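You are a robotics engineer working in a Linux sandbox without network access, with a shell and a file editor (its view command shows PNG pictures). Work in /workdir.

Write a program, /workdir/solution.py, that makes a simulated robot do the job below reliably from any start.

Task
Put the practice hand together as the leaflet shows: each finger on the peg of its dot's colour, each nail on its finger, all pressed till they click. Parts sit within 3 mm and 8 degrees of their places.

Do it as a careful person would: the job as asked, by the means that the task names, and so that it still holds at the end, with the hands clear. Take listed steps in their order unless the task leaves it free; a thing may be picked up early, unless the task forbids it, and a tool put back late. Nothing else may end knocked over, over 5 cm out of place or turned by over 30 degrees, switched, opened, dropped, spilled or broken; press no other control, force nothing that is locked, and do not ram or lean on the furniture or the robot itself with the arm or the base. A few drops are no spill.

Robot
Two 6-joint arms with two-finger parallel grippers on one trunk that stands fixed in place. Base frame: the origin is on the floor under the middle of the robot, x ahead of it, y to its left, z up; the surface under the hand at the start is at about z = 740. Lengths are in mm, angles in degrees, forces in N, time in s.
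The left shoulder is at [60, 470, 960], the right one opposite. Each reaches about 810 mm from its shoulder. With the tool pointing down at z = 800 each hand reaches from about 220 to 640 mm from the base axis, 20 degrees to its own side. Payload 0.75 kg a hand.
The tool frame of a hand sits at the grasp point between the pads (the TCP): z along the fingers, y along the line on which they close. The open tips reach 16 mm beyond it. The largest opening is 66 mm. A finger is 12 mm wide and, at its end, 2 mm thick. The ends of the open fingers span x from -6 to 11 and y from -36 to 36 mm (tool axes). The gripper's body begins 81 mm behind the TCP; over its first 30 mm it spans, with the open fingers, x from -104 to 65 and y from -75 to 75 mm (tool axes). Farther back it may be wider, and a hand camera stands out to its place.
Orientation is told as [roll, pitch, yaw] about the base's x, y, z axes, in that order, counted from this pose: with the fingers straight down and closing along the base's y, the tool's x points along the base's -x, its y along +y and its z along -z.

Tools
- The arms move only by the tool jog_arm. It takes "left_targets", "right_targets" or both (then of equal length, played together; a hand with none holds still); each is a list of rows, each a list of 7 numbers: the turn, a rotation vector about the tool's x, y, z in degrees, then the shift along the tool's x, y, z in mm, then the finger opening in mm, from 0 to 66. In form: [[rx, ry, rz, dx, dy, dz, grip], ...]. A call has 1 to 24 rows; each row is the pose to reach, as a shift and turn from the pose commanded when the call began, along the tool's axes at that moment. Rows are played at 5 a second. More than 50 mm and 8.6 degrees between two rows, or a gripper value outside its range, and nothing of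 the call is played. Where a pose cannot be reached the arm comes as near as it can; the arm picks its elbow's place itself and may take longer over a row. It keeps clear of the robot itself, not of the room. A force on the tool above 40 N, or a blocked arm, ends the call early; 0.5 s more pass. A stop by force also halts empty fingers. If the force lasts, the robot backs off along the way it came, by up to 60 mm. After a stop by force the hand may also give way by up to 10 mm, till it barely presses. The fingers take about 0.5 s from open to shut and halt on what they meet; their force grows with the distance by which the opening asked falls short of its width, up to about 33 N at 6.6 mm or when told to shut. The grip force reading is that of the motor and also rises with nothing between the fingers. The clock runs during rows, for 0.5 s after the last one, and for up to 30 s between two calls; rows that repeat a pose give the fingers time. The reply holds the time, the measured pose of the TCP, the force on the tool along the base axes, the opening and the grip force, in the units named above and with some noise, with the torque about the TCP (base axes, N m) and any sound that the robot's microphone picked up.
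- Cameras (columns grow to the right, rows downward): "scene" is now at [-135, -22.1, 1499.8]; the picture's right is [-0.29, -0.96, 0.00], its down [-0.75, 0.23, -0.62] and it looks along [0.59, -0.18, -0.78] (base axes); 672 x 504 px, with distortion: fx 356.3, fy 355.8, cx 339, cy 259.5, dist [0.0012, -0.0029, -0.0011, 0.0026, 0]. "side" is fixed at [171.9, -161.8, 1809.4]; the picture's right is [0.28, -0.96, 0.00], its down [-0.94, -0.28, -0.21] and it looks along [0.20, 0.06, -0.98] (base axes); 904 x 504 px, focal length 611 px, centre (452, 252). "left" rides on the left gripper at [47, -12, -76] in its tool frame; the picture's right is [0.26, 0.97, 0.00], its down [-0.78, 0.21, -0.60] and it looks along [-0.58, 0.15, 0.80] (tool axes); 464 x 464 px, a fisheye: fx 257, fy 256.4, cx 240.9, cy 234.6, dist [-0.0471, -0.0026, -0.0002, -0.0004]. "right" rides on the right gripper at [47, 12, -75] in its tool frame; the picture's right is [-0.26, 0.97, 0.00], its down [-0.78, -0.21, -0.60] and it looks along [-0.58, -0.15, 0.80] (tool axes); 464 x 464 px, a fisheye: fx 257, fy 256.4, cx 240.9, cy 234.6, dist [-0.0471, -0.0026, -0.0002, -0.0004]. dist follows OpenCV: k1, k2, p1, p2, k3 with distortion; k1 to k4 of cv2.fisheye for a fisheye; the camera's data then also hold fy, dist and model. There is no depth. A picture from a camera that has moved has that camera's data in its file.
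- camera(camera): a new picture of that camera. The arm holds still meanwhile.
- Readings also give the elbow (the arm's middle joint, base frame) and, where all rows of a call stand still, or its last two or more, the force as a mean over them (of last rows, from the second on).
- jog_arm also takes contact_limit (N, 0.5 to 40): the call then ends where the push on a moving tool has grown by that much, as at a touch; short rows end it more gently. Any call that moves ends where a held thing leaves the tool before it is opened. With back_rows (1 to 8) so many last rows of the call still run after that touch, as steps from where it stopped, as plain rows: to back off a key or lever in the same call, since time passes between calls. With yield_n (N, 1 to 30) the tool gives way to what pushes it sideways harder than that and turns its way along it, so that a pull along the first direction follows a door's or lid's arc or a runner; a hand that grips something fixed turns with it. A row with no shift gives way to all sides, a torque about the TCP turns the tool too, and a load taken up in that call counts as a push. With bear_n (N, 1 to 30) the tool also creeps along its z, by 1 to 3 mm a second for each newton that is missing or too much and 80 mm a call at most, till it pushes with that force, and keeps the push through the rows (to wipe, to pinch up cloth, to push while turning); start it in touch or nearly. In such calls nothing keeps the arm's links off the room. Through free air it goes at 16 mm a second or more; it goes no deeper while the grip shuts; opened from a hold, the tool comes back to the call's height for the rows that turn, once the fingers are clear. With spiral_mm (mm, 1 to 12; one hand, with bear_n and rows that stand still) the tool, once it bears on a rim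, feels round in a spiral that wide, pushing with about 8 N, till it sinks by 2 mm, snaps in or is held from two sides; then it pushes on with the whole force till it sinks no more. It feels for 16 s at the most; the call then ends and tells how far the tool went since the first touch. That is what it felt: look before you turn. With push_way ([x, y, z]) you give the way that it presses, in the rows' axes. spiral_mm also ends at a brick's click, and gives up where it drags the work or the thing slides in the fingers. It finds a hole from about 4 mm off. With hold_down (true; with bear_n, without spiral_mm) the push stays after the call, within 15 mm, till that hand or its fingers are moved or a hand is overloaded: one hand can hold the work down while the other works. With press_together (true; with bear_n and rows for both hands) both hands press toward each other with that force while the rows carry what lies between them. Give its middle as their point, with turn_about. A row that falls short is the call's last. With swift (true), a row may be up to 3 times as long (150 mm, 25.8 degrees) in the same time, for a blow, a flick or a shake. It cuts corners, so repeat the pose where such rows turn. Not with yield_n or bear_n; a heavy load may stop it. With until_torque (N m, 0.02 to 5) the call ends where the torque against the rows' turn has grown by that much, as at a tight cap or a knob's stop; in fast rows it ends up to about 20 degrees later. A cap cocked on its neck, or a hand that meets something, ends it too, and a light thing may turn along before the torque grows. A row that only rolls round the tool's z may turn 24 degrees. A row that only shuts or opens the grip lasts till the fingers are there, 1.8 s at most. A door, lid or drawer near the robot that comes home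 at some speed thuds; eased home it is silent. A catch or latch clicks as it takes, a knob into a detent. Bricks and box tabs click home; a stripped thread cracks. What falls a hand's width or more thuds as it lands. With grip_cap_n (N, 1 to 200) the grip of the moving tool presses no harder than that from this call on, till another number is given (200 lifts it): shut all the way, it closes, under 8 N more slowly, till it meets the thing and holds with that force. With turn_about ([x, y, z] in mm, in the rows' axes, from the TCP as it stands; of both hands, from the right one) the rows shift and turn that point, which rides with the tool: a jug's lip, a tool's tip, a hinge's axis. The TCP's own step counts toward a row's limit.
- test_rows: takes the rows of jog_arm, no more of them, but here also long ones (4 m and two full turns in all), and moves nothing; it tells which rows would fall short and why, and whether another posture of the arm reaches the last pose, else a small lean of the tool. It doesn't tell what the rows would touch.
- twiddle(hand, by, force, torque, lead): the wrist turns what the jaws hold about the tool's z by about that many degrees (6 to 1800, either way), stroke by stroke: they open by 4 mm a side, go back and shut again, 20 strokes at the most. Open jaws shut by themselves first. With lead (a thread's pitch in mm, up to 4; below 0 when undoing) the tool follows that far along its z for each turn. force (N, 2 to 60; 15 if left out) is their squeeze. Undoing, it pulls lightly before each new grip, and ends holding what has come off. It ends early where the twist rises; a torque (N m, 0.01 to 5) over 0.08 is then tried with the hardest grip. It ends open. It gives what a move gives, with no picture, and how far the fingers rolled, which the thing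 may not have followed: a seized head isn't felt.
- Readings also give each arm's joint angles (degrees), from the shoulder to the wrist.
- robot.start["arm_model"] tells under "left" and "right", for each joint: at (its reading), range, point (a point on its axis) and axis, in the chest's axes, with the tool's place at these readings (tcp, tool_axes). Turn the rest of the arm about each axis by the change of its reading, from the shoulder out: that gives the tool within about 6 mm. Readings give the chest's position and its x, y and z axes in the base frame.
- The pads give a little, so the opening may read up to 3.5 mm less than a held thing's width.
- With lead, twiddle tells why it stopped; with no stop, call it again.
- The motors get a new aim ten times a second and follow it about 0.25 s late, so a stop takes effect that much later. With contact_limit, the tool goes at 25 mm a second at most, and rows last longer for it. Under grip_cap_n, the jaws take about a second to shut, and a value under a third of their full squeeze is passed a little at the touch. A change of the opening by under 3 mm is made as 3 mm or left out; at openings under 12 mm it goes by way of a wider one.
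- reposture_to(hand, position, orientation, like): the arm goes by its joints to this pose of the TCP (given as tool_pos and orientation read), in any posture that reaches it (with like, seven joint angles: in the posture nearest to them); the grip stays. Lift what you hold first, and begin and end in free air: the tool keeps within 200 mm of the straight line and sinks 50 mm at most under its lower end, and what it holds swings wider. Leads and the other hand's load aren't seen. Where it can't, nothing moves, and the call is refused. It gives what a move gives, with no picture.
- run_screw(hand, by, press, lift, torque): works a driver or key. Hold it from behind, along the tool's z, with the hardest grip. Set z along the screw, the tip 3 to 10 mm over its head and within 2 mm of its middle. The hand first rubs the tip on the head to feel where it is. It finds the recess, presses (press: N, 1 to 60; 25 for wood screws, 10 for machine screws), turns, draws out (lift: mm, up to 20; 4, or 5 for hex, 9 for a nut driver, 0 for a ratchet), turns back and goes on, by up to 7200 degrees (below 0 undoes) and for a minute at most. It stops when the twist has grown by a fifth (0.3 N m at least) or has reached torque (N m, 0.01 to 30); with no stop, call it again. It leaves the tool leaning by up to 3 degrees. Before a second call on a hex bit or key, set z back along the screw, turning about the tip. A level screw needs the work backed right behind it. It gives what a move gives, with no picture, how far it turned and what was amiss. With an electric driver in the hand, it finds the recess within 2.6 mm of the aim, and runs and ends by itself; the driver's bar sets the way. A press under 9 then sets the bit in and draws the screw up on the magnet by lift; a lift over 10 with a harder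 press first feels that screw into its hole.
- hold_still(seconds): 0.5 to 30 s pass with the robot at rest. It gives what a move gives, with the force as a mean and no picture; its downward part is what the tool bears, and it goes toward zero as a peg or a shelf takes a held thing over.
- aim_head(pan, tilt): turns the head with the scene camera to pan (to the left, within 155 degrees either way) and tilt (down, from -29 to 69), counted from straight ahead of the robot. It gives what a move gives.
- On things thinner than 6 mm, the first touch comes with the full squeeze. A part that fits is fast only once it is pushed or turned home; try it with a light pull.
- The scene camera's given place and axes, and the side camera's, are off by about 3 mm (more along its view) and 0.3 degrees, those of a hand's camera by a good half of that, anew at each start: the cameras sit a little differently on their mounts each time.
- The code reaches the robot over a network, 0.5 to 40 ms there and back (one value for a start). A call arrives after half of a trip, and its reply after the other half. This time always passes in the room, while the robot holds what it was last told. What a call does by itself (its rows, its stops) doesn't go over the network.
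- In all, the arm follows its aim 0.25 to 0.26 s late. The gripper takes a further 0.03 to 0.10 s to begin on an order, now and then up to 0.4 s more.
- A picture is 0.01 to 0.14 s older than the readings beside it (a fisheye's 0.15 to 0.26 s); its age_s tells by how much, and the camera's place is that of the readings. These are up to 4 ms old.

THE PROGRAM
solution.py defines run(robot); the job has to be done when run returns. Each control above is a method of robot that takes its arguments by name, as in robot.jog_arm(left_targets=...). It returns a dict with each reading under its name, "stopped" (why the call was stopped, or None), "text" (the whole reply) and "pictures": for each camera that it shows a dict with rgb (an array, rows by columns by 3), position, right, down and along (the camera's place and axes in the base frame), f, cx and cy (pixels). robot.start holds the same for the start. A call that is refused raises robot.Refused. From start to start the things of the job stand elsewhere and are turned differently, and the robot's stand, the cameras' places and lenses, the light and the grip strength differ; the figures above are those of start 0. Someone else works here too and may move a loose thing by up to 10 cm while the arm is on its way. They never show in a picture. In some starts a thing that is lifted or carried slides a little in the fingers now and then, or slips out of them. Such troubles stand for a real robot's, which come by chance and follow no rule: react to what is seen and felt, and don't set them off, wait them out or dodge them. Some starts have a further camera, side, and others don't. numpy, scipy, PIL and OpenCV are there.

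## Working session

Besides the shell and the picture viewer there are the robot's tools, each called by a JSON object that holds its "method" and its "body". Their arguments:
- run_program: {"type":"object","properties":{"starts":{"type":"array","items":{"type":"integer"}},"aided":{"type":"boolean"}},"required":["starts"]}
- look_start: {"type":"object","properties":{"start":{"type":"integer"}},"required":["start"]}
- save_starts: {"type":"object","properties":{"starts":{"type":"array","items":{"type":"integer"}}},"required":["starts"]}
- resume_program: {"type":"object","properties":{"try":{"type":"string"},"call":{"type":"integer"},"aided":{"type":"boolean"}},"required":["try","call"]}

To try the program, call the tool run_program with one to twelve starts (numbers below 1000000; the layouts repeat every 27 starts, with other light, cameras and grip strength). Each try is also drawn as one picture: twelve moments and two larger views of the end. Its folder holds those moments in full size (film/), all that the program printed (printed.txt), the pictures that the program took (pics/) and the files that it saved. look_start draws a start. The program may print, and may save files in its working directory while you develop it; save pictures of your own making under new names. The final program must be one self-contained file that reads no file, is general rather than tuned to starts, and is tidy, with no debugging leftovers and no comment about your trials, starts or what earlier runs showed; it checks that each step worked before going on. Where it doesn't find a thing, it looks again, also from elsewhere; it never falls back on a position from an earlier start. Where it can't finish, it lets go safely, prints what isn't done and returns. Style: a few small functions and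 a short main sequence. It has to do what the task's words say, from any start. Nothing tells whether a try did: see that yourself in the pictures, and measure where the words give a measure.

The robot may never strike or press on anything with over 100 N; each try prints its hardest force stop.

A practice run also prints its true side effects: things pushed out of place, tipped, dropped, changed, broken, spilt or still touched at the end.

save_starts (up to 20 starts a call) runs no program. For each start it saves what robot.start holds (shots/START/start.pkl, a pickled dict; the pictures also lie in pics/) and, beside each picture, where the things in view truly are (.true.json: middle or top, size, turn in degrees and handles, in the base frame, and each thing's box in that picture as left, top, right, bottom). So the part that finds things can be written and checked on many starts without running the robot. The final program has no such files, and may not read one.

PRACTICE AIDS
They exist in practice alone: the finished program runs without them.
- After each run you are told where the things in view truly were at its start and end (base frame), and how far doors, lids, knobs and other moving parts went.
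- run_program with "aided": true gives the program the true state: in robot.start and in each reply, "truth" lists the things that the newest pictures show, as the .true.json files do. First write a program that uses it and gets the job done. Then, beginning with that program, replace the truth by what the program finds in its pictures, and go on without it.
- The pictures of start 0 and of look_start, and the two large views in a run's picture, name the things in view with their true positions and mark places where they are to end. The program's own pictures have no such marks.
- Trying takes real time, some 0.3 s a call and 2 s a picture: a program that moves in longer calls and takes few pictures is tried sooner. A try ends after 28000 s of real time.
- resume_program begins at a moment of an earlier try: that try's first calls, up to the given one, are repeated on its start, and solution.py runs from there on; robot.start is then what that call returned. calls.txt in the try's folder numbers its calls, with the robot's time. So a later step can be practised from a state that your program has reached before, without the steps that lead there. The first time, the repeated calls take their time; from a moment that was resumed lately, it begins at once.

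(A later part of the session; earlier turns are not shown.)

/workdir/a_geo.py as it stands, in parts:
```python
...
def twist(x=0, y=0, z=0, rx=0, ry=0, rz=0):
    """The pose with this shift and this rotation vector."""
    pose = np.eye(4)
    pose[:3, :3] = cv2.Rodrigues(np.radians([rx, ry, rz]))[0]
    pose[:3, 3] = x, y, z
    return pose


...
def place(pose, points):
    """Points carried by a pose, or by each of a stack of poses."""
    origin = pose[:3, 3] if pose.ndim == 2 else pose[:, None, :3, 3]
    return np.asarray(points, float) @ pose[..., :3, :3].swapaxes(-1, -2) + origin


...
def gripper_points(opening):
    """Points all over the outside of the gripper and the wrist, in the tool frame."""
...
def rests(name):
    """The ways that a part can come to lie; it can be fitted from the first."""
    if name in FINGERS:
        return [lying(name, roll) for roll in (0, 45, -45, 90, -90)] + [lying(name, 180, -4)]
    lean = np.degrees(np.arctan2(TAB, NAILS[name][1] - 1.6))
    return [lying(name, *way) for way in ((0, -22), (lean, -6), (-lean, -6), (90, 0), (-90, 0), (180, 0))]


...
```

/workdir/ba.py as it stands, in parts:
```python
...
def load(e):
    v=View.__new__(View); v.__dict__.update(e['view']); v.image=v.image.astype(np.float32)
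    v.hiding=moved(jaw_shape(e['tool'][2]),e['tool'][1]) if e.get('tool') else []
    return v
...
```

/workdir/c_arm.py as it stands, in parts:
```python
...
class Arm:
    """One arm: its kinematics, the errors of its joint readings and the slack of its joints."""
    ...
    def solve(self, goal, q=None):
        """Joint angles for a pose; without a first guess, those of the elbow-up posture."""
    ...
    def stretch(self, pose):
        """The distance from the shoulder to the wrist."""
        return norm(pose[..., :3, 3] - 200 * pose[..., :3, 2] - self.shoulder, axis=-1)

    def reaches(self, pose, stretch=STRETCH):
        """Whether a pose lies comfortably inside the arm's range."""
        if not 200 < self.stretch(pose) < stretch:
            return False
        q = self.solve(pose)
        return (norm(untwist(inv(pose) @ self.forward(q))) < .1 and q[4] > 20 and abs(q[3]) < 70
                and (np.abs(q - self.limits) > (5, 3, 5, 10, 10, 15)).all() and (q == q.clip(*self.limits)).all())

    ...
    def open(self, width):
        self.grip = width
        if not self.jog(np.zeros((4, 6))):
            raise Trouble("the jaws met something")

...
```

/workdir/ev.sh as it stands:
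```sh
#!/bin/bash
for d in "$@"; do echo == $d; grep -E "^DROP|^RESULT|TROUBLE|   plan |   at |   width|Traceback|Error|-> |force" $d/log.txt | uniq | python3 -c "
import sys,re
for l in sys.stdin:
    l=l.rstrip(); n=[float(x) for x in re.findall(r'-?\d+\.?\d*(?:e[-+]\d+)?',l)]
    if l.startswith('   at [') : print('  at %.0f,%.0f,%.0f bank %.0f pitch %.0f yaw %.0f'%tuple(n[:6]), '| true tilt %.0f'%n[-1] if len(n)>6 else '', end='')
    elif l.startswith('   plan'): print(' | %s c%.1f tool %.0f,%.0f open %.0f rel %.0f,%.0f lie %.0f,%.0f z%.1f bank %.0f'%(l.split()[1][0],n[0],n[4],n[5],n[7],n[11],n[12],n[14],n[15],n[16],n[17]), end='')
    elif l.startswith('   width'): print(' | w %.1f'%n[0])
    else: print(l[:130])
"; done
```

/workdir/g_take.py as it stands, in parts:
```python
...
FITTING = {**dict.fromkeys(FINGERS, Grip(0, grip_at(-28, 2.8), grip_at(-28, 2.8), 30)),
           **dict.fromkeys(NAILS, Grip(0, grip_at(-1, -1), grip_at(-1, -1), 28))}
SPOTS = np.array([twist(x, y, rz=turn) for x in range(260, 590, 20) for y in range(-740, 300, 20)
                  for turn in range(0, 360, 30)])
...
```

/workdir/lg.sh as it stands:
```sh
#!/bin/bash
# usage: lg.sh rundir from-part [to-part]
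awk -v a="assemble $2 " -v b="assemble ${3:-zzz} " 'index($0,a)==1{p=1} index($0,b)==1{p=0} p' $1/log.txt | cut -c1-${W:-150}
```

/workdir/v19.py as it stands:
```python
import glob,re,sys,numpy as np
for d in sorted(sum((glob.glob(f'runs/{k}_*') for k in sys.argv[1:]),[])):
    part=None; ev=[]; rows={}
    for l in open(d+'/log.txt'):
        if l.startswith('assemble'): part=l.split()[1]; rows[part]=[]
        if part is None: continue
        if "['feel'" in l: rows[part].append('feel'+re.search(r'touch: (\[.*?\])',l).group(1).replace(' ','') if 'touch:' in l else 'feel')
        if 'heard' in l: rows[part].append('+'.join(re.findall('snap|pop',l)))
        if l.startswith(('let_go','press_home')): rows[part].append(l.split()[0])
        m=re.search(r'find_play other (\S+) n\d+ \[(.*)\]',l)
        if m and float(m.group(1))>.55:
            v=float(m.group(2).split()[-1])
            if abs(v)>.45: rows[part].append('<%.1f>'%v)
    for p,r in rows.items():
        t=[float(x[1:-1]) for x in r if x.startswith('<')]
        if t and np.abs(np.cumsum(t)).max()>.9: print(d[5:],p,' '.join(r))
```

```bash
cd /workdir && for d in runs/050_*; do echo == $d; grep -E "^RESULT|-> .*askew|TROUBLE" $d/log.txt | cut -c1-130; done
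```

```text
== runs/050_start2026
   -> True clicks 1 of 1 askew [0.02 0.09] [('practice thumb', [386.0, -170.0, 762.0], -90.0, 0), ('practice hand base', [370.0, -
   -> True clicks 2 of 2 askew [-0.14 -0.54] [('practice index finger', [320.0, -213.0, 762.0], -90.0, 0), ('practice hand base', 
   -> True clicks 3 of 3 askew [-0.07 -0.28] [('practice middle finger', [306.0, -246.0, 762.0], -90.0, 0), ('practice hand base',
   -> True clicks 4 of 4 askew [-0.22 -0.86] [('practice ring finger', [312.0, -279.0, 762.0], -91.0, 0), ('practice hand base', [
   -> True clicks 5 of 5 askew [0.03 0.11] [('practice little finger', [331.0, -308.0, 762.0], -90.0, 0), ('practice hand base', [
RESULT white before askew [-1.79  1.64] base [ 370.3 -249.8   -0.1] clicks 5 F [-1.6 -1.8  4.7]
RESULT white dragged -4 askew [-2.05  1.88] base [ 370.2 -249.9   -0.2] clicks 5 F [-2.4 -0.9 -0.7]
RESULT white after askew [-1.96  1.79] base [ 370.4 -250.    -0.2] clicks 5 F [-4.2 -5.9  8.2]
   -> True clicks 6 of 6 askew [-2.2   2.01] [('white false nail', [266.0, -245.0, 764.0], -88.0, 0), ('practice hand base', [370.
RESULT pink before askew [-1.88  2.12] base [ 370.3 -249.8   -0.2] clicks 6 F [-1.6 -2.   2.9]
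RESULT pink dragged -4 askew [-2.34  2.65] base [ 370.2 -249.8   -0.2] clicks 6 F [ 1.1  0.5 -0.8]
RESULT pink after askew [-2.05  2.32] base [ 370.4 -249.8   -0.2] clicks 6 F [-3.3 -5.   4.3]
   -> True clicks 7 of 7 askew [-2.27  2.56] [('pink false nail', [286.0, -204.0, 764.0], -89.0, 0), ('practice hand base', [370.0
RESULT red before askew [ 0.26 -0.41] base [ 371.1 -249.9   -0.1] clicks 7 F [-1.5  0.5  1.3]
RESULT red dragged 4 askew [ 0.15 -0.24] base [ 371.2 -249.7   -0.1] clicks 7 F [-0.6 -0.2  0.8]
RESULT red after askew [ 0.15 -0.24] base [ 371.2 -249.7   -0.1] clicks 7 F [-0.6 -0.2  0.8]
   -> True clicks 8 of 8 askew [ 0.19 -0.3 ] [('red false nail', [373.0, -147.0, 764.0], -90.0, 0), ('practice hand base', [370.0,
RESULT teal before askew [-0.03  0.04] base [ 370.3 -250.6   -0.1] clicks 8 F [-0.2 -0.3  1.6]
RESULT teal dragged -4 askew [-0.17  0.24] base [ 370.2 -250.7   -0.1] clicks 8 F [-0.9 -0.3 -0.9]
RESULT teal after askew [-0.17  0.24] base [ 370.2 -250.7   -0.1] clicks 8 F [-0.9 -0.3 -0.9]
   -> True clicks 9 of 9 askew [-0.26  0.36] [('teal false nail', [305.0, -321.0, 764.0], -89.0, 0), ('practice hand base', [370.0
RESULT purple before askew [ 0.73 -0.75] base [ 370.2 -250.1   -0.2] clicks 9 F [0.4 0.3 1.8]
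RESULT purple dragged -4 askew [ 0.69 -0.7 ] base [ 370.2 -250.2   -0.1] clicks 9 F [ 0.3  1.3 -1.1]
RESULT purple after askew [ 0.69 -0.7 ] base [ 370.2 -250.2   -0.1] clicks 9 F [ 0.3  1.3 -1.1]
   -> True clicks 10 of 10 askew [ 0.69 -0.71] [('purple false nail', [276.0, -286.0, 764.0], -91.0, 0), ('practice hand base', [3
== runs/050_start2027
   -> True clicks 1 of 1 askew [0.11 0.44] [('practice thumb', [486.0, -70.0, 762.0], -90.0, 0), ('practice hand base', [470.0, -1
TROUBLE it is not where it was call 104
   -> False clicks 1 of 1 askew [0. 0.] [('practice index finger', [367.0, 249.0, 748.0], 129.0, 0), ('practice hand base', [470.0
   -> True clicks 2 of 2 askew [-0.08 -0.31] [('practice index finger', [419.0, -113.0, 762.0], -90.0, 0), ('practice hand base', 
TROUBLE it does not come to lie well call 307
   -> False clicks 2 of 2 askew [0. 0.] [('practice middle finger', [318.0, 20.0, 748.0], 64.0, 0), ('practice hand base', [470.0,
   -> True clicks 3 of 3 askew [-0.09 -0.37] [('practice middle finger', [406.0, -146.0, 762.0], -90.0, 0), ('practice hand base',
   -> True clicks 4 of 4 askew [-0.1  -0.41] [('practice ring finger', [412.0, -179.0, 762.0], -90.0, 0), ('practice hand base', [
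   -> True clicks 5 of 5 askew [-0.06 -0.25] [('practice little finger', [431.0, -208.0, 762.0], -90.0, 0), ('practice hand base',
RESULT white before askew [ 0.04 -0.04] base [ 470.3 -148.8    0.1] clicks 5 F [1.2 1.2 7.5]
RESULT white dragged -4 askew [-2.44  2.23] base [ 470.3 -148.5    0.1] clicks 4 F [-2.  -0.8 -0.3]
RESULT white after askew [-0.95  0.87] base [ 470.4 -148.6    0. ] clicks 4 F [-3.6 -1.9  1. ]
   -> True clicks 6 of 6 askew [-0.41  0.37] [('white false nail', [367.0, -143.0, 764.0], -90.0, 0), ('practice hand base', [470.
RESULT pink before askew [-0.04  0.04] base [ 470.3 -148.2   -0. ] clicks 6 F [ 1.8  2.1 -0.1]
RESULT pink dragged 4 askew [-0.05  0.05] base [ 470.2 -148.1    0. ] clicks 6 F [-1.1 -0.1  1.1]
RESULT pink after askew [-0.05  0.05] base [ 470.2 -148.1    0. ] clicks 6 F [-1.1 -0.1  1.1]
   -> True clicks 7 of 7 askew [-0.17  0.19] [('pink false nail', [388.0, -101.0, 764.0], -92.0, 0), ('practice hand base', [470.0
RESULT red before askew [ 0.18 -0.28] base [ 471.6 -146.4    0.3] clicks 7 F [2.3 1.6 0.5]
RESULT red dragged 4 askew [ 0.05 -0.07] base [ 472.2 -145.9    0.2] clicks 7 F [2.1 3.4 4.5]
RESULT red after askew [ 0.05 -0.07] base [ 472.2 -145.9    0.2] clicks 7 F [2.1 3.4 4.5]
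   -> True clicks 8 of 8 askew [-0.06  0.09] [('red false nail', [473.0, -47.0, 764.0], -91.0, 0), ('practice hand base', [470.0, 
RESULT teal before askew [ 0.1  -0.14] base [ 470.8 -148.4   -0. ] clicks 8 F [-0.1 -0.8  2.7]
RESULT teal dragged -4 askew [-0.05  0.08] base [ 470.9 -148.4   -0. ] clicks 8 F [1.5 1.8 1. ]
RESULT teal after askew [-0.05  0.08] base [ 470.9 -148.4   -0. ] clicks 8 F [1.5 1.8 1. ]
   -> True clicks 9 of 9 askew [ 0.1  -0.14] [('teal false nail', [405.0, -220.0, 764.0], -90.0, 0), ('practice hand base', [470.0
RESULT purple before askew [-0.04  0.04] base [ 470.9 -148.7   -0.1] clicks 9 F [-0.5 -1.5  2.8]
RESULT purple dragged 4 askew [ 0.01 -0.01] base [ 470.9 -148.5   -0.1] clicks 9 F [ 0.4  0.7 -1.2]
RESULT purple after askew [ 0.01 -0.01] base [ 470.9 -148.5   -0.1] clicks 9 F [ 0.4  0.7 -1.2]
   -> True clicks 10 of 10 askew [ 0.07 -0.07] [('purple false nail', [377.0, -186.0, 764.0], -91.0, 0), ('practice hand base', [4
== runs/050_start2028
   -> True clicks 1 of 1 askew [-0.01 -0.02] [('practice thumb', [486.0, -270.0, 762.0], -90.0, 0), ('practice hand base', [470.0,
   -> True clicks 2 of 2 askew [0.01 0.06] [('practice index finger', [419.0, -313.0, 762.0], -90.0, 0), ('practice hand base', [4
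   -> True clicks 3 of 3 askew [0.02 0.07] [('practice middle finger', [406.0, -346.0, 762.0], -90.0, 0), ('practice hand base', [
   -> True clicks 4 of 4 askew [-0.03 -0.11] [('practice ring finger', [412.0, -379.0, 762.0], -90.0, 0), ('practice hand base', [
   -> True clicks 5 of 5 askew [0.07 0.28] [('practice little finger', [431.0, -408.0, 762.0], -90.0, 0), ('practice hand base', [
RESULT white before askew [-1.53  1.4 ] base [ 464.9 -348.7    0.2] clicks 4 F [0.2 1.  0.9]
RESULT white dragged -4 askew [-1.97  1.81] base [ 464.4 -348.7    0.2] clicks 4 F [ 0.7  0.9 -1.5]
RESULT white after askew [-0.74  0.67] base [ 464.6 -348.1    0.3] clicks 4 F [-2.8 -1.1 -0.6]
   -> True clicks 6 of 6 askew [-0.35  0.32] [('white false nail', [366.0, -343.0, 764.0], -89.0, 0), ('practice hand base', [470.
TROUBLE it slipped out of the jaws call 446
   -> False clicks 6 of 6 askew [0. 0.] [('pink false nail', [369.0, -366.0, 759.0], -14.0, 180), ('practice hand base', [470.0, -
RESULT pink before askew [-0.08  0.09] base [ 464.6 -348.     0.2] clicks 5 F [-0.9 -0.3  1.4]
RESULT pink dragged 4 askew [ 1.32 -1.49] base [ 464.8 -348.1    0.2] clicks 5 F [-0.8 -1.1 -0.1]
RESULT pink after askew [ 1.14 -1.29] base [ 464.6 -348.5    0.1] clicks 5 F [ 2.5  1.7 -2.8]
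   -> True clicks 7 of 7 askew [ 0.95 -1.07] [('pink false nail', [388.0, -301.0, 764.0], -91.0, 0), ('practice hand base', [470.0
TROUBLE it slipped out of the jaws call 648
   -> True clicks 7 of 8 askew [ 0.03 -0.05] [('red false nail', [473.0, -247.0, 765.0], -91.0, 0), ('practice hand base', [470.0,
   -> True clicks 7 of 8 askew [ 0.53 -0.83] [('red false nail', [473.0, -247.0, 765.0], -91.0, 0), ('practice hand base', [470.0,
RESULT teal before askew [-0.18  0.26] base [ 464.5 -350.3    0.2] clicks 8 F [-1.4 -0.4  3.5]
RESULT teal dragged 4 askew [-0.03  0.04] base [ 464.4 -350.6    0.2] clicks 8 F [-1.4 -1.6 -1. ]
RESULT teal after askew [-0.03  0.04] base [ 464.4 -350.6    0.2] clicks 8 F [-1.4 -1.6 -1. ]
   -> True clicks 9 of 9 askew [-0.2   0.28] [('teal false nail', [405.0, -421.0, 764.0], -93.0, 0), ('practice hand base', [470.0
RESULT purple before askew [ 0.41 -0.43] base [ 464.4 -349.4    0.2] clicks 9 F [1.5 0.7 1.9]
RESULT purple dragged 4 askew [-0.09  0.09] base [ 464.6 -349.6    0.1] clicks 9 F [ 0.1 -0.3 -0.6]
RESULT purple after askew [-0.09  0.09] base [ 464.6 -349.6    0.1] clicks 9 F [ 0.1 -0.3 -0.6]
   -> True clicks 10 of 10 askew [-0.24  0.24] [('purple false nail', [376.0, -386.0, 764.0], -90.0, 0), ('practice hand base', [4
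== runs/050_start2029
   -> True clicks 1 of 1 askew [0.15 0.58] [('practice thumb', [436.0, -120.0, 762.0], -90.0, 0), ('practice hand base', [420.0, -
   -> True clicks 2 of 2 askew [0.01 0.05] [('practice index finger', [369.0, -163.0, 762.0], -90.0, 0), ('practice hand base', [4
   -> True clicks 3 of 3 askew [-0.09 -0.35] [('practice middle finger', [356.0, -196.0, 762.0], -90.0, 0), ('practice hand base',
   -> True clicks 4 of 4 askew [-0.14 -0.56] [('practice ring finger', [362.0, -229.0, 762.0], -90.0, 0), ('practice hand base', [
   -> True clicks 5 of 5 askew [0.21 0.83] [('practice little finger', [381.0, -258.0, 762.0], -89.0, 0), ('practice hand base', [
RESULT white before askew [ 0.31 -0.28] base [ 419.3 -195.9    0.2] clicks 5 F [-0.3 -0.5  4.4]
RESULT white dragged -4 askew [-2.69  2.46] base [ 419.3 -196.3    0.2] clicks 4 F [ 2.4  1.7 -1.4]
RESULT white after askew [-1.11  1.01] base [ 419.1 -196.3    0.2] clicks 5 F [-1.6 -2.8  0.7]
   -> True clicks 6 of 6 askew [-0.81  0.74] [('white false nail', [316.0, -194.0, 764.0], -90.0, 0), ('practice hand base', [420.
RESULT pink before askew [-0.3   0.34] base [ 419.  -195.9    0.2] clicks 6 F [-0.2  0.1  1.6]
RESULT pink dragged -4 askew [-0.58  0.65] base [ 419.  -195.8    0.2] clicks 6 F [ 1.2  0.6 -1. ]
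RESULT pink after askew [-0.58  0.65] base [ 419.  -195.8    0.2] clicks 6 F [ 1.2  0.6 -1. ]
   -> True clicks 7 of 7 askew [-0.45  0.51] [('pink false nail', [337.0, -152.0, 764.0], -90.0, 0), ('practice hand base', [420.0
TROUBLE it slipped out of the jaws call 481
   -> False clicks 7 of 7 askew [ 0. -0.] [('red false nail', [384.0, -341.0, 745.0], 124.0, 36), ('practice hand base', [420.0, -
TROUBLE it slipped out of the jaws call 528
   -> False clicks 7 of 7 askew [ 0. -0.] [('red false nail', [419.0, -145.0, 758.0], -108.0, 36), ('practice hand base', [420.0, 
TROUBLE it slipped out of the jaws call 571
   -> False clicks 7 of 7 askew [ 0. -0.] [('red false nail', [399.0, -16.0, 745.0], -130.0, 180), ('practice hand base', [420.0, 
TROUBLE the base is not where it was call 613
TROUBLE the base is not where it was call 638
TROUBLE the base is not where it was call 659
RESULT red before askew [-0.57  0.89] base [ 419.4 -195.7    0.2] clicks 7 F [-4.1 -6.2  2.6]
RESULT red dragged 4 askew [-0.59  0.91] base [ 419.4 -195.5    0.2] clicks 7 F [-0.9 -1.3  0.9]
RESULT red after askew [-0.59  0.91] base [ 419.4 -195.5    0.2] clicks 7 F [-0.9 -1.3  0.9]
   -> True clicks 8 of 8 askew [-0.6   0.92] [('red false nail', [422.0, -98.0, 764.0], -89.0, 0), ('practice hand base', [420.0, 
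RESULT teal before askew [-0.7   0.99] base [ 419.6 -196.6    0.3] clicks 8 F [-0.2 -0.8  4.2]
RESULT teal dragged -4 askew [-0.56  0.79] base [ 419.6 -196.7    0.2] clicks 8 F [ 0.3  1.1 -0.9]
RESULT teal after askew [-0.56  0.79] base [ 419.6 -196.7    0.2] clicks 8 F [ 0.3  1.1 -0.9]
   -> True clicks 9 of 9 askew [-0.81  1.15] [('teal false nail', [355.0, -272.0, 764.0], -90.0, 0), ('practice hand base', [420.0
RESULT purple before askew [ 0.14 -0.15] base [ 419.3 -196.4    0.2] clicks 9 F [0.9 0.3 3.1]
RESULT purple dragged 4 askew [ 0.12 -0.13] base [ 419.  -196.3    0.2] clicks 9 F [-0.9 -0.8  0.7]
RESULT purple after askew [ 0.12 -0.13] base [ 419.  -196.3    0.2] clicks 9 F [-0.9 -0.8  0.7]
   -> True clicks 10 of 10 askew [ 0.14 -0.14] [('purple false nail', [326.0, -236.0, 764.0], -94.0, 0), ('practice hand base', [4
```

```bash
cd /workdir && python3 v19.py 050; W=170 ./lg.sh runs/050_start2026 white red | grep -vE "find_hand|find_holder" | sed -n '14,90p'
```

```text
050_start2026 white feel[0.5,-2.0,-5.7] <1.8> let_go press_home snap
050_start2026 pink feel[0.0,-2.0,-5.6] <2.4> let_go press_home snap
050_start2026 red <0.6> pop feel[1.9,-0.1,-2.1] snap feel[-0.1,-0.6,-4.9] <0.5> let_go press_home snap
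050_start2027 white pop <2.2> <-1.4> let_go snap press_home snap
050_start2028 white <-0.5> feel[-2.3,-2.8,-5.8] pop <1.6> <-0.9> let_go snap press_home snap
050_start2028 pink feel[0.9,-0.9,-5.5] pop <-1.5> let_go snap press_home snap
050_start2028 red <0.6> <-0.6> pop feel[1.0,0.5,0.0] snap <-0.9> <-0.7> <0.7> <-0.7> press_home snap
050_start2029 white pop snap pop <2.4> snap <-1.4> let_go press_home snap
         mv take_hold r miss [-0.72 -0.46  0.3 ] st 342 want [ 0.03 -1.02 -0.3 ] short [ 0.03  0.13 -0.13  0.15 -0.01 -0.35] trim [-0.04  0.24 -0.14  0.02 -0.08 -0.06] sl
   width 14.8 off [ 0.81  0.7   0.01 -0.21  0.24  0.2 ]
lower_into_place white call 414 clock 743.8 real 750
         mv travel r miss [1.82 0.85 0.43] st 319 want [52.04 -6.86  5.13] short [ 0.1  -0.06  0.22  0.08  0.1  -0.11] trim [-0.04  0.24 -0.14  0.02 -0.08 -0.06] slack [0
   [88] sight white 0.79 n38 [ 0.26 -0.89  0.14 -0.08 -1.33 -0.06]
   [88] find_play other 0.96 n57 [-0.04  0.09 -0.01 -0.    0.    0.2 ]
      miss [ 2.67 -0.13 42.56  0.04 -1.66  0.  ] hold [-0.41  0.12 -1.13 -0.13  1.09  0.26]
         mv lower_into_place r miss [ 0.2  -0.08 -1.39] st 319 want [-0.47  3.3   0.16] short [ 0.04 -0.22 -0.05 -0.02  0.31  0.02] trim [-0.03  0.2  -0.15  0.02 -0.02 -0
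   [89] sight white 0.97 n38 [ 0.1  -0.07  0.3  -0.03 -2.83 -0.19]
   [89] find_play other 0.90 n58 [-0.07 -0.02  0.01  0.   -0.    0.01]
      miss [-0.23 -0.48 23.06 -0.04 -2.78 -0.61] hold [-0.58  0.19 -1.41 -0.1   3.91  0.46]
         mv creep r miss [-1.71 -0.3   0.25] st 325 want [-1.4   2.6  -1.35] short [-0.1   0.16 -0.21 -0.17 -0.06  0.23] trim [-0.05  0.23 -0.2  -0.02 -0.03 -0.01] slack 
         mv creep r miss [ 1.75 -0.71 -0.56] st 325 want [-0.1   0.16 -0.21] short [ 0.12 -0.24  0.26  0.45 -0.13 -0.63] trim [-0.03  0.18 -0.14  0.07 -0.03 -0.19] slack 
         mv creep r miss [ 0.06  1.37 -0.45] st 325 want [ 0.12 -0.24  0.26] short [-0.19 -0.19  0.2   0.05  0.01 -0.03] trim [-0.07  0.14 -0.1   0.08 -0.03 -0.19] slack 
         mv creep r miss [-0.64  0.47 -0.35] st 325 want [-0.19 -0.19  0.2 ] short [-0.16 -0.03 -0.05  0.04  0.11 -0.09] trim [-0.1   0.13 -0.11  0.08 -0.03 -0.19] slack 
   [90] sight white 0.97 n39 [-0.09  0.15  0.34 -0.01 -1.22  0.14]
   [90] find_play other 0.81 n57 [ 0.04 -0.    0.01 -0.    0.    0.02]
      miss [-0.47  0.7  13.33  0.02 -1.28  0.38] hold [-0.53  0.04 -1.74 -0.08  5.13  0.32]
         mv creep r miss [-0.19 -0.38  0.24] st 327 want [-0.78  1.06 -0.56] short [-0.24  0.02  0.06  0.61 -0.2  -0.61] trim [-0.15  0.14 -0.1   0.25 -0.07 -0.36] slack 
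         mv creep r miss [ 0.11 -0.06  0.36] st 327 want [-0.24  0.02  0.06] short [ 0.03  0.06  0.01 -0.   -0.07  0.21] trim [-0.14  0.14 -0.1   0.25 -0.08 -0.32] slack 
   [91] sight white 0.97 n39 [-0.07  0.04  0.14 -0.01  0.02  0.08]
   [91] find_play other 0.84 n62 [ 0.03 -0.02  0.01 -0.    0.   -0.02]
      miss [-0.3   0.15 10.13  0.03  0.07  0.34] hold [-0.46  0.01 -1.88 -0.07  5.11  0.24]
         mv lower_into_place r miss [-1.02 -0.24  1.04] st 327 want [-0.03  0.67  0.1 ] short [-0.05  0.2  -0.04 -0.08 -0.33  0.03] trim [-0.14  0.14 -0.1   0.25 -0.08 -0
         mv lower_into_place r miss [-0.83 -0.26  3.44] st 326 want [-0.05  0.61  0.  ] short [-0.06  0.55  0.09  0.09 -0.88 -0.14] trim [-0.14  0.14 -0.1   0.25 -0.08 -0
       429 ['feel', 'lower_into_place'] [275.9, -244.1, 780.5] F [-1.4, 0.2, 6.0] w 14.8 ['the right tool went since the first touch: [0.5, -2.0, -5.7]', 'stopped in row 
       430 ['relax', 'feel'] [275.9, -244.1, 780.6] F [-1.6, -1.8, 4.7] w 14.8 
   [92] sight white 0.97 n39 [-0.05  0.11  0.28 -0.02 -0.42  0.1 ]
   [92] find_play other 0.83 n58 [-0.09  0.01 -0.01 -0.   -0.    1.78]
      miss [ 0.04 -0.02  1.56  0.4  -1.31 -2.27] hold [-0.42 -0.1  -2.16 -0.05  5.53  0.14]
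RESULT white before askew [-1.79  1.64] base [ 370.3 -249.8   -0.1] clicks 5 F [-1.6 -1.8  4.7]
         mv straighten r miss [0.29 2.01 0.22] st 320 want [-0.26 -0.2   0.37] short [-0.01 -0.06  0.17 -0.53  0.08  0.8 ] trim [-0.14  0.14 -0.1   0.25 -0.08 -0.32] slac
   [93] sight white 1.00 n39 [-0.05  0.05  0.16  0.01  0.15  0.09]
   [93] find_play other 0.86 n59 [-0.08 -0.02 -0.01 -0.   -0.    0.05]
      miss [ 0.15  0.06  1.9   0.81 -1.09 -1.87] hold [-0.36 -0.15 -2.31 -0.06  5.37  0.05]
         mv straighten r miss [0.15 2.11 0.12] st 319 want [-0.25 -0.19  0.35] short [-0.04 -0.15  0.29 -0.53 -0.1   0.77] trim [-0.14  0.14 -0.1   0.25 -0.08 -0.32] slac
   [94] sight white 1.00 n39 [-0.04  0.04  0.11  0.02  0.31  0.08]
   [94] find_play other 0.90 n59 [-0.06  0.05 -0.01 -0.   -0.    0.22]
      miss [ 0.1   0.21  2.17  1.14 -0.59 -1.59] hold [-0.3  -0.2  -2.43 -0.07  5.06 -0.03]
   [95] sight white 1.00 n39 [-0.02  0.01  0.11  0.01  0.12  0.02]
   [95] find_play other 0.85 n59 [-0.04 -0.06 -0.    0.   -0.   -0.06]
      miss [ 0.1   0.19  2.33  1.21 -0.48 -1.53] hold [-0.28 -0.21 -2.54 -0.08  4.94 -0.05]
RESULT white dragged -4 askew [-2.05  1.88] base [ 370.2 -249.9   -0.2] clicks 5 F [-2.4 -0.9 -0.7]
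straighten white call 437 clock 784.7 real 802
         mv straighten r miss [-0.14 -1.99 -0.19] st 322 want [ 0.25  0.18 -0.33] short [ 0.3  -0.1   0.08 -0.06 -0.51  0.45] trim [-0.14  0.14 -0.1   0.25 -0.08 -0.32] s
   [96] sight white 0.97 n38 [-0.02  0.01  0.05 -0.02  0.35  0.04]
   [96] find_play other 0.83 n59 [-0.03 -0.11  0.    0.   -0.   -0.16]
      miss [ 0.01  0.21  2.16  0.92  0.3  -1.33] hold [-0.24 -0.22 -2.6  -0.06  4.59 -0.09]
         mv straighten r miss [-0.1  -1.99 -0.1 ] st 323 want [ 0.24  0.17 -0.32] short [ 0.24  0.16 -0.32 -0.    0.15  0.26] trim [-0.14  0.14 -0.1   0.25 -0.08 -0.32] s
   [97] sight white 0.97 n38 [-0.03  0.01  0.03 -0.04  0.27 -0.02]
   [97] find_play other 0.88 n59 [-0.02 -0.07  0.    0.   -0.   -0.1 ]
      miss [-0.02  0.24  2.11  0.84  0.6  -1.28] hold [-0.2  -0.22 -2.63 -0.03  4.32 -0.07]
         mv straighten r miss [-0.03 -1.95  0.  ] st 323 want [ 0.24  0.17 -0.32] short [ 0.3   0.13 -0.25 -0.1   0.03  0.38] trim [-0.14  0.14 -0.1   0.25 -0.08 -0.32] s
   [98] sight white 0.97 n38 [-0.01 -0.01  0.04 -0.05  0.04 -0.03]
   [98] find_play other 0.83 n59 [-0.05 -0.08 -0.    0.   -0.   -0.08]
      miss [-0.02  0.28  2.13  0.76  0.69 -1.32] hold [-0.19 -0.22 -2.68  0.02  4.28 -0.04]
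RESULT white after askew [-1.96  1.79] base [ 370.4 -250.    -0.2] clicks 5 F [-4.2 -5.9  8.2]
let_go right call 443 clock 791.1 real 813
         mv let_go r miss [-0.19  0.22 -0.6 ] st 324 want [-0.   -3.33 -0.42] short [-0.05 -0.14  0.05  0.    0.02 -0.  ] trim [-0.14  0.11 -0.09  0.25 -0.08 -0.32] slack
press_home white call 445 clock 796.6 real 817
         mv creep r miss [ 1.14  0.58 -0.06] st 312 want [2.85 0.29 2.75] short [ 0.2  -0.17  0.28 -0.3  -0.13  0.63] trim [-0.1   0.08 -0.04  0.19 -0.1  -0.14] slack [0.
         mv creep r miss [1.24 0.65 0.33] st 312 want [ 0.2  -0.17  0.28] short [-0.    0.    0.1   0.21  0.13 -0.09] trim [-0.1   0.08 -0.02  0.23 -0.07 -0.15] slack [0.
         mv creep r miss [-1.09 -0.21 -0.16] st 312 want [-0.   0.   0.1] short [ 0.06  0.04 -0.13 -0.43  0.    0.39] trim [-0.1   0.08 -0.04  0.14 -0.07 -0.15] slack [0.
         mv creep r miss [-0.25  0.51  0.14] st 312 want [ 0.06  0.04 -0.13] short [ 0.07  0.03 -0.   -0.42  0.03  0.49] trim [-0.1   0.08 -0.04  0.06 -0.07 -0.06] slack 
         mv press_home r miss [ 0.18 -0.08  0.26] st 312 want [0.07 0.72 0.08] short [ 0.05  0.02  0.05 -0.05 -0.1   0.17] trim [-0.1   0.08 -0.04  0.06 -0.07 -0.06] slac
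       452 ['press', 'press_home'] [274.7, -243.6, 785.7] F [-0.1, 0.3, 12.0] w 0.0 
       453 ['press', 'press_home'] [274.8, -243.6, 785.5] F [-1.3, -1.6, 19.5] w 0.0 
       454 ['press', 'press_home'] [274.8, -243.7, 785.4] F [-0.1, -0.4, 22.0] w 0.0 
       455 ['press', 'press_home'] [274.6, -243.9, 784.2] F [-0.4, 0.2, 26.0] w 0.0 ['heard: snap']
       456 ['press', 'press_home'] [274.6, -243.8, 784.5] F [-1.5, -1.2, 3.2] w 0.0 
         mv rise r miss [ 0.34 -0.25 -0.15] st 313 want [ 0.   -1.38 -0.16] short [ 0.21 -0.16  0.23 -0.31 -0.34  0.58] trim [-0.1   0.08 -0.04  0.06 -0.07 -0.06] slack [
is_in_place white call 457 clock 818.9 real 838
         mv is_in_place r miss [ 1.59  0.81 -0.08] st 302 want [ 3.68 -7.13  2.64] short [ 0.18 -0.25  0.35 -0.1  -0.11  0.51] trim [-0.1   0.08 -0.04  0.06 -0.07 -0.06] 
   [99] find_play other 0.87 n70 [-0.11 -0.05 -0.01  0.   -0.    0.17]
   [99] is_in_place white 1.00 n42 [-0.68  0.3   0.71 -0.05 -0.31 -0.4 ]
   -> True clicks 6 of 6 askew [-2.2   2.01] [('white false nail', [266.0, -245.0, 764.0], -88.0, 0), ('practice hand base', [370.0, -250.0, 766.0], -90.0, 0)]
assemble pink call 459 clock 820.8 real 840
```

```bash
cd /workdir && ./ev.sh runs/050_start2027 | head -30
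```

```text
== runs/050_start2027
  at 612,125,741 bank 0 pitch 0 yaw -154 | true tilt 0 | l c2.6 tool -8,-41 open 30 rel 2,-40 lie 336,27 z740.0 bank 0 | w 20.5
  at 336,21,740 bank 0 pitch 0 yaw 57 | true tilt 0 | w 20.1
   -> True clicks 1 of 1 askew [0.11 0.44] [('practice thumb', [486.0, -70.0, 762.0], -90.0, 0), ('practice hand base', [470.0, -1
  at 283,281,740 bank 0 pitch 0 yaw -164 | true tilt 0 | l c0.0 tool 0,0 open 30 rel 0,0 lie 280,2 z740.0 bank 0TROUBLE it is not where it was call 104
   -> False clicks 1 of 1 askew [0. 0.] [('practice index finger', [367.0, 249.0, 748.0], 129.0, 0), ('practice hand base', [470.0
  at 330,239,740 bank 0 pitch 0 yaw -161 | true tilt 0 | l c0.0 tool 0,0 open 30 rel 0,0 lie 319,7 z740.0 bank 0 | w 17.1
  at 320,3,739 bank 0 pitch 0 yaw -60 | true tilt 0 | w 17.4
   -> True clicks 2 of 2 askew [-0.08 -0.31] [('practice index finger', [419.0, -113.0, 762.0], -90.0, 0), ('practice hand base', 
  at 322,165,737 bank 0 pitch 0 yaw 95 | true tilt 0 | l c0.0 tool 0,0 open 30 rel 0,0 lie 282,42 z740.0 bank 0 | w 15.8
  at 281,37,740 bank 0 pitch 0 yaw 151 | true tilt 0 | r c0.0 tool 0,0 open 30 rel 0,0 lie 282,42 z740.0 bank 0 | w 15.8
  at 280,42,740 bank 0 pitch 0 yaw 150 | true tilt 0 | r c0.0 tool 0,0 open 30 rel 0,0 lie 282,42 z740.0 bank 0 | w 15.8
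  at 280,42,740 bank 0 pitch 0 yaw 149 | true tilt 0 | r c0.0 tool 0,0 open 30 rel 0,0 lie 282,42 z740.0 bank 0 | w 15.8
  at 281,41,740 bank 0 pitch 0 yaw 150 | true tilt 0 | r c0.0 tool 0,0 open 30 rel 0,0 lie 282,42 z740.0 bank 0 | w 15.8
  at 281,42,740 bank 0 pitch 0 yaw 149 | true tilt 0 | r c0.0 tool 0,0 open 30 rel 0,0 lie 282,42 z740.0 bank 0 | w 15.8
TROUBLE it does not come to lie well call 307
   -> False clicks 2 of 2 askew [0. 0.] [('practice middle finger', [318.0, 20.0, 748.0], 64.0, 0), ('practice hand base', [470.0,
  at 280,41,740 bank 0 pitch 0 yaw 150 | true tilt 0 | r c0.1 tool 0,0 open 30 rel 0,0 lie 282,42 z740.0 bank 0 | w 15.8
  at 279,40,740 bank 0 pitch 0 yaw 150 | true tilt 0 | r c0.1 tool 0,0 open 30 rel 0,0 lie 282,42 z740.0 bank 0 | w 15.8
  at 281,41,740 bank 0 pitch 0 yaw 150 | true tilt 0 | r c0.2 tool 0,0 open 30 rel 0,0 lie 282,42 z740.0 bank 0 | w 15.8
  at 281,41,740 bank 0 pitch 0 yaw 150 | true tilt 0 | w 17.4
   -> True clicks 3 of 3 askew [-0.09 -0.37] [('practice middle finger', [406.0, -146.0, 762.0], -90.0, 0), ('practice hand base',
  at 538,67,740 bank 0 pitch 0 yaw -35 | true tilt 0 | l c0.6 tool -0,-15 open 30 rel 0,-15 lie 299,20 z740.0 bank 0 | w 15.2
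  at 297,17,740 bank 0 pitch 0 yaw -180 | true tilt 0 | w 16.7
   -> True clicks 4 of 4 askew [-0.1  -0.41] [('practice ring finger', [412.0, -179.0, 762.0], -90.0, 0), ('practice hand base', [
  at 428,120,740 bank 0 pitch 0 yaw 51 | true tilt 0 | l c0.0 tool 0,0 open 30 rel 0,0 lie 353,20 z740.0 bank 0 | w 15.2
  at 354,16,738 bank 0 pitch 0 yaw 0 | true tilt 0 | w 15.2
   -> True clicks 5 of 5 askew [-0.06 -0.25] [('practice little finger', [431.0, -208.0, 762.0], -90.0, 0), ('practice hand base',
 | w 14.9
RESULT white before askew [ 0.04 -0.04] base [ 470.3 -148.8    0.1] clicks 5 F [1.2 1.2 7.5]
```

```bash
cd /workdir && grep -n "reaches(" [a-h]_*.py | grep -v "def fit"; cat > v21.py <<'E'
import pickle, numpy as np, solution as S
np.set_printoptions(precision=1, suppress=True, linewidth=200)
import glob
st = pickle.load(open(sorted(glob.glob('shots/*/start.pkl'))[0],'rb'))
class L: start = st
S.Arm.relax = lambda self: None
A = S.Arm(L, 'right')
print(A.limits)
for x,y,t in ((282,42,150),(281,41,150),(280,41,149),(281,41,152)):
    tool = S.twist(x,y,740,rz=t) @ S.FITTING['middle'].open
    print(A.reaches(tool), A.stretch(tool), A.solve(tool))
rest=S.rests('middle')[0]
sp = S.SPOTS.copy(); sp[:,2,3]=740
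sp = sp[A.stretch(sp@rest@S.FITTING['middle'].open)<560][::7]
M=[]
for s in sp:
    tool=s@rest@S.FITTING['middle'].open
    q=A.solve(tool); M.append(np.r_[np.minimum(q-A.limits[0],A.limits[1]-q)-(5,3,5,10,10,15), A.stretch(tool)-200])
M=np.array(M); print(len(M), (M>0).mean(0), (M>5).mean(0), (M>0).all(1).mean(), (M>5).all(1).mean())
E
python3 v21.py; W=200 ./lg.sh runs/050_start2027 middle ring | grep -E "^   at|plan" | head -5
```

```text
c_arm.py:127:    def reaches(self, pose, stretch=STRETCH):
g_take.py:20:    return abs(bank(pose)) < 9 and tilt(pose) < 32 and room > 0 and bench.right.reaches(tool)
g_take.py:98:        if len(near) and (arm.hold is not None or arm.reaches(pose @ grip.open)):
g_take.py:102:                if arm.reaches(spot @ release) and bench.right.reaches(spot @ rests(name)[0] @ FITTING[name].open):
[[-175. -104.    2. -175. -105. -175.]
 [ 175.   70.  178.  175.  126.  175.]]
True 555.9206049801277 [ 64.1  55.7  58.   -0.1  66.2 -86. ]
True 554.5838308163414 [ 64.1  55.4  58.7  -0.1  65.9 -85.9]
True 553.7176621811992 [ 64.2  55.2  59.1  -0.1  65.7 -84.8]
True 555.4447413886827 [ 64.1  55.6  58.3  -0.1  66.1 -87.9]
989 [1.  1.  1.  1.  1.  0.9 1. ] [1.  1.  1.  1.  1.  0.9 1. ] 0.8857431749241659 0.8624873609706775
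   at [321.8 164.6 737.1   0.    0.   95.4] [([327.0, 123.0, 748.0], 9.0, 0)]
plan_relay middle call 187 clock 347.7 real 340
   plan left cost 0.0 tool [325.3 128.2 757.    0.    0.   95.4] open 30.0 release [313.3  23.9 759.9   0.    0.  150. ] lie [281.6  42.2 740.    0.    0.  150. ]
   at [281.   37.3 739.9   0.    0.  150.6] [([318.0, 17.0, 748.0], 64.0, 0)]
plan_relay middle call 209 clock 406.8 real 388
```

```bash
cd /workdir && cat > v21.py <<'E'
import pickle, numpy as np, solution as S
np.set_printoptions(precision=1, suppress=True, linewidth=200)
for x,y,t in ((281.6,42.2,150),(281,37.3,150.6),(280.3,42,150),(280,41,149),(281,41,152)):
    tool = S.twist(x,y,740,rz=t) @ S.FITTING['middle'].open
    p = S.place(tool, S.gripper_points(30)); print(p[np.abs(p[:,2]-807)<45][:,0].min())
E
python3 v21.py; W=200 ./lg.sh runs/050_start2027 middle ring | grep -E "^   at" | head -12; grep -n "clearance(" [a-h]_*.py
```

```text
190.424185479894
189.82207586548768
189.12418547989398
188.84991968337005
189.856035560922
   at [321.8 164.6 737.1   0.    0.   95.4] [([327.0, 123.0, 748.0], 9.0, 0)]
   at [281.   37.3 739.9   0.    0.  150.6] [([318.0, 17.0, 748.0], 64.0, 0)]
   at [280.5  42.5 739.8   0.    0.  149.6] [([317.0, 21.0, 748.0], 64.0, 0)]
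   at [280.3  41.8 739.8   0.    0.  149.2] [([317.0, 21.0, 748.0], 63.0, 0)]
   at [280.6  41.2 739.9   0.    0.  150.5] [([318.0, 21.0, 748.0], 65.0, 0)]
   at [280.8  42.5 739.5   0.    0.  148.7] [([318.0, 21.0, 748.0], 62.0, 0)]
   at [279.9  40.8 739.9   0.    0.  150. ] [([318.0, 20.0, 748.0], 64.0, 0)]
   at [279.4  39.7 739.8   0.    0.  150.1] [([317.0, 20.0, 748.0], 64.0, 0)]
   at [280.9  41.  739.7   0.    0.  149.9] [([319.0, 20.0, 748.0], 64.0, 0)]
   at [281.4  40.7 740.1   0.    0.  149.5] [([319.0, 20.0, 748.0], 63.0, 0)]
d_find.py:27:def clearance(heights, points):
g_take.py:19:    room = clearance(bench.room(middle_of(name, pose)), place(tool, gripper_points(grip.opening)))
g_take.py:42:        lift = twist(z=max(0, -clearance(room, place(tool, gripper_points(opening)))))
g_take.py:76:    spots = spots[clearance(grown(room, 10), place(spots @ rest @ grip.open, gripper_points(grip.opening))) > 0]
g_take.py:100:                near = near[clearance(roomy, place(near @ tool, gripper_points(grip.opening - 5))) > 0]
```

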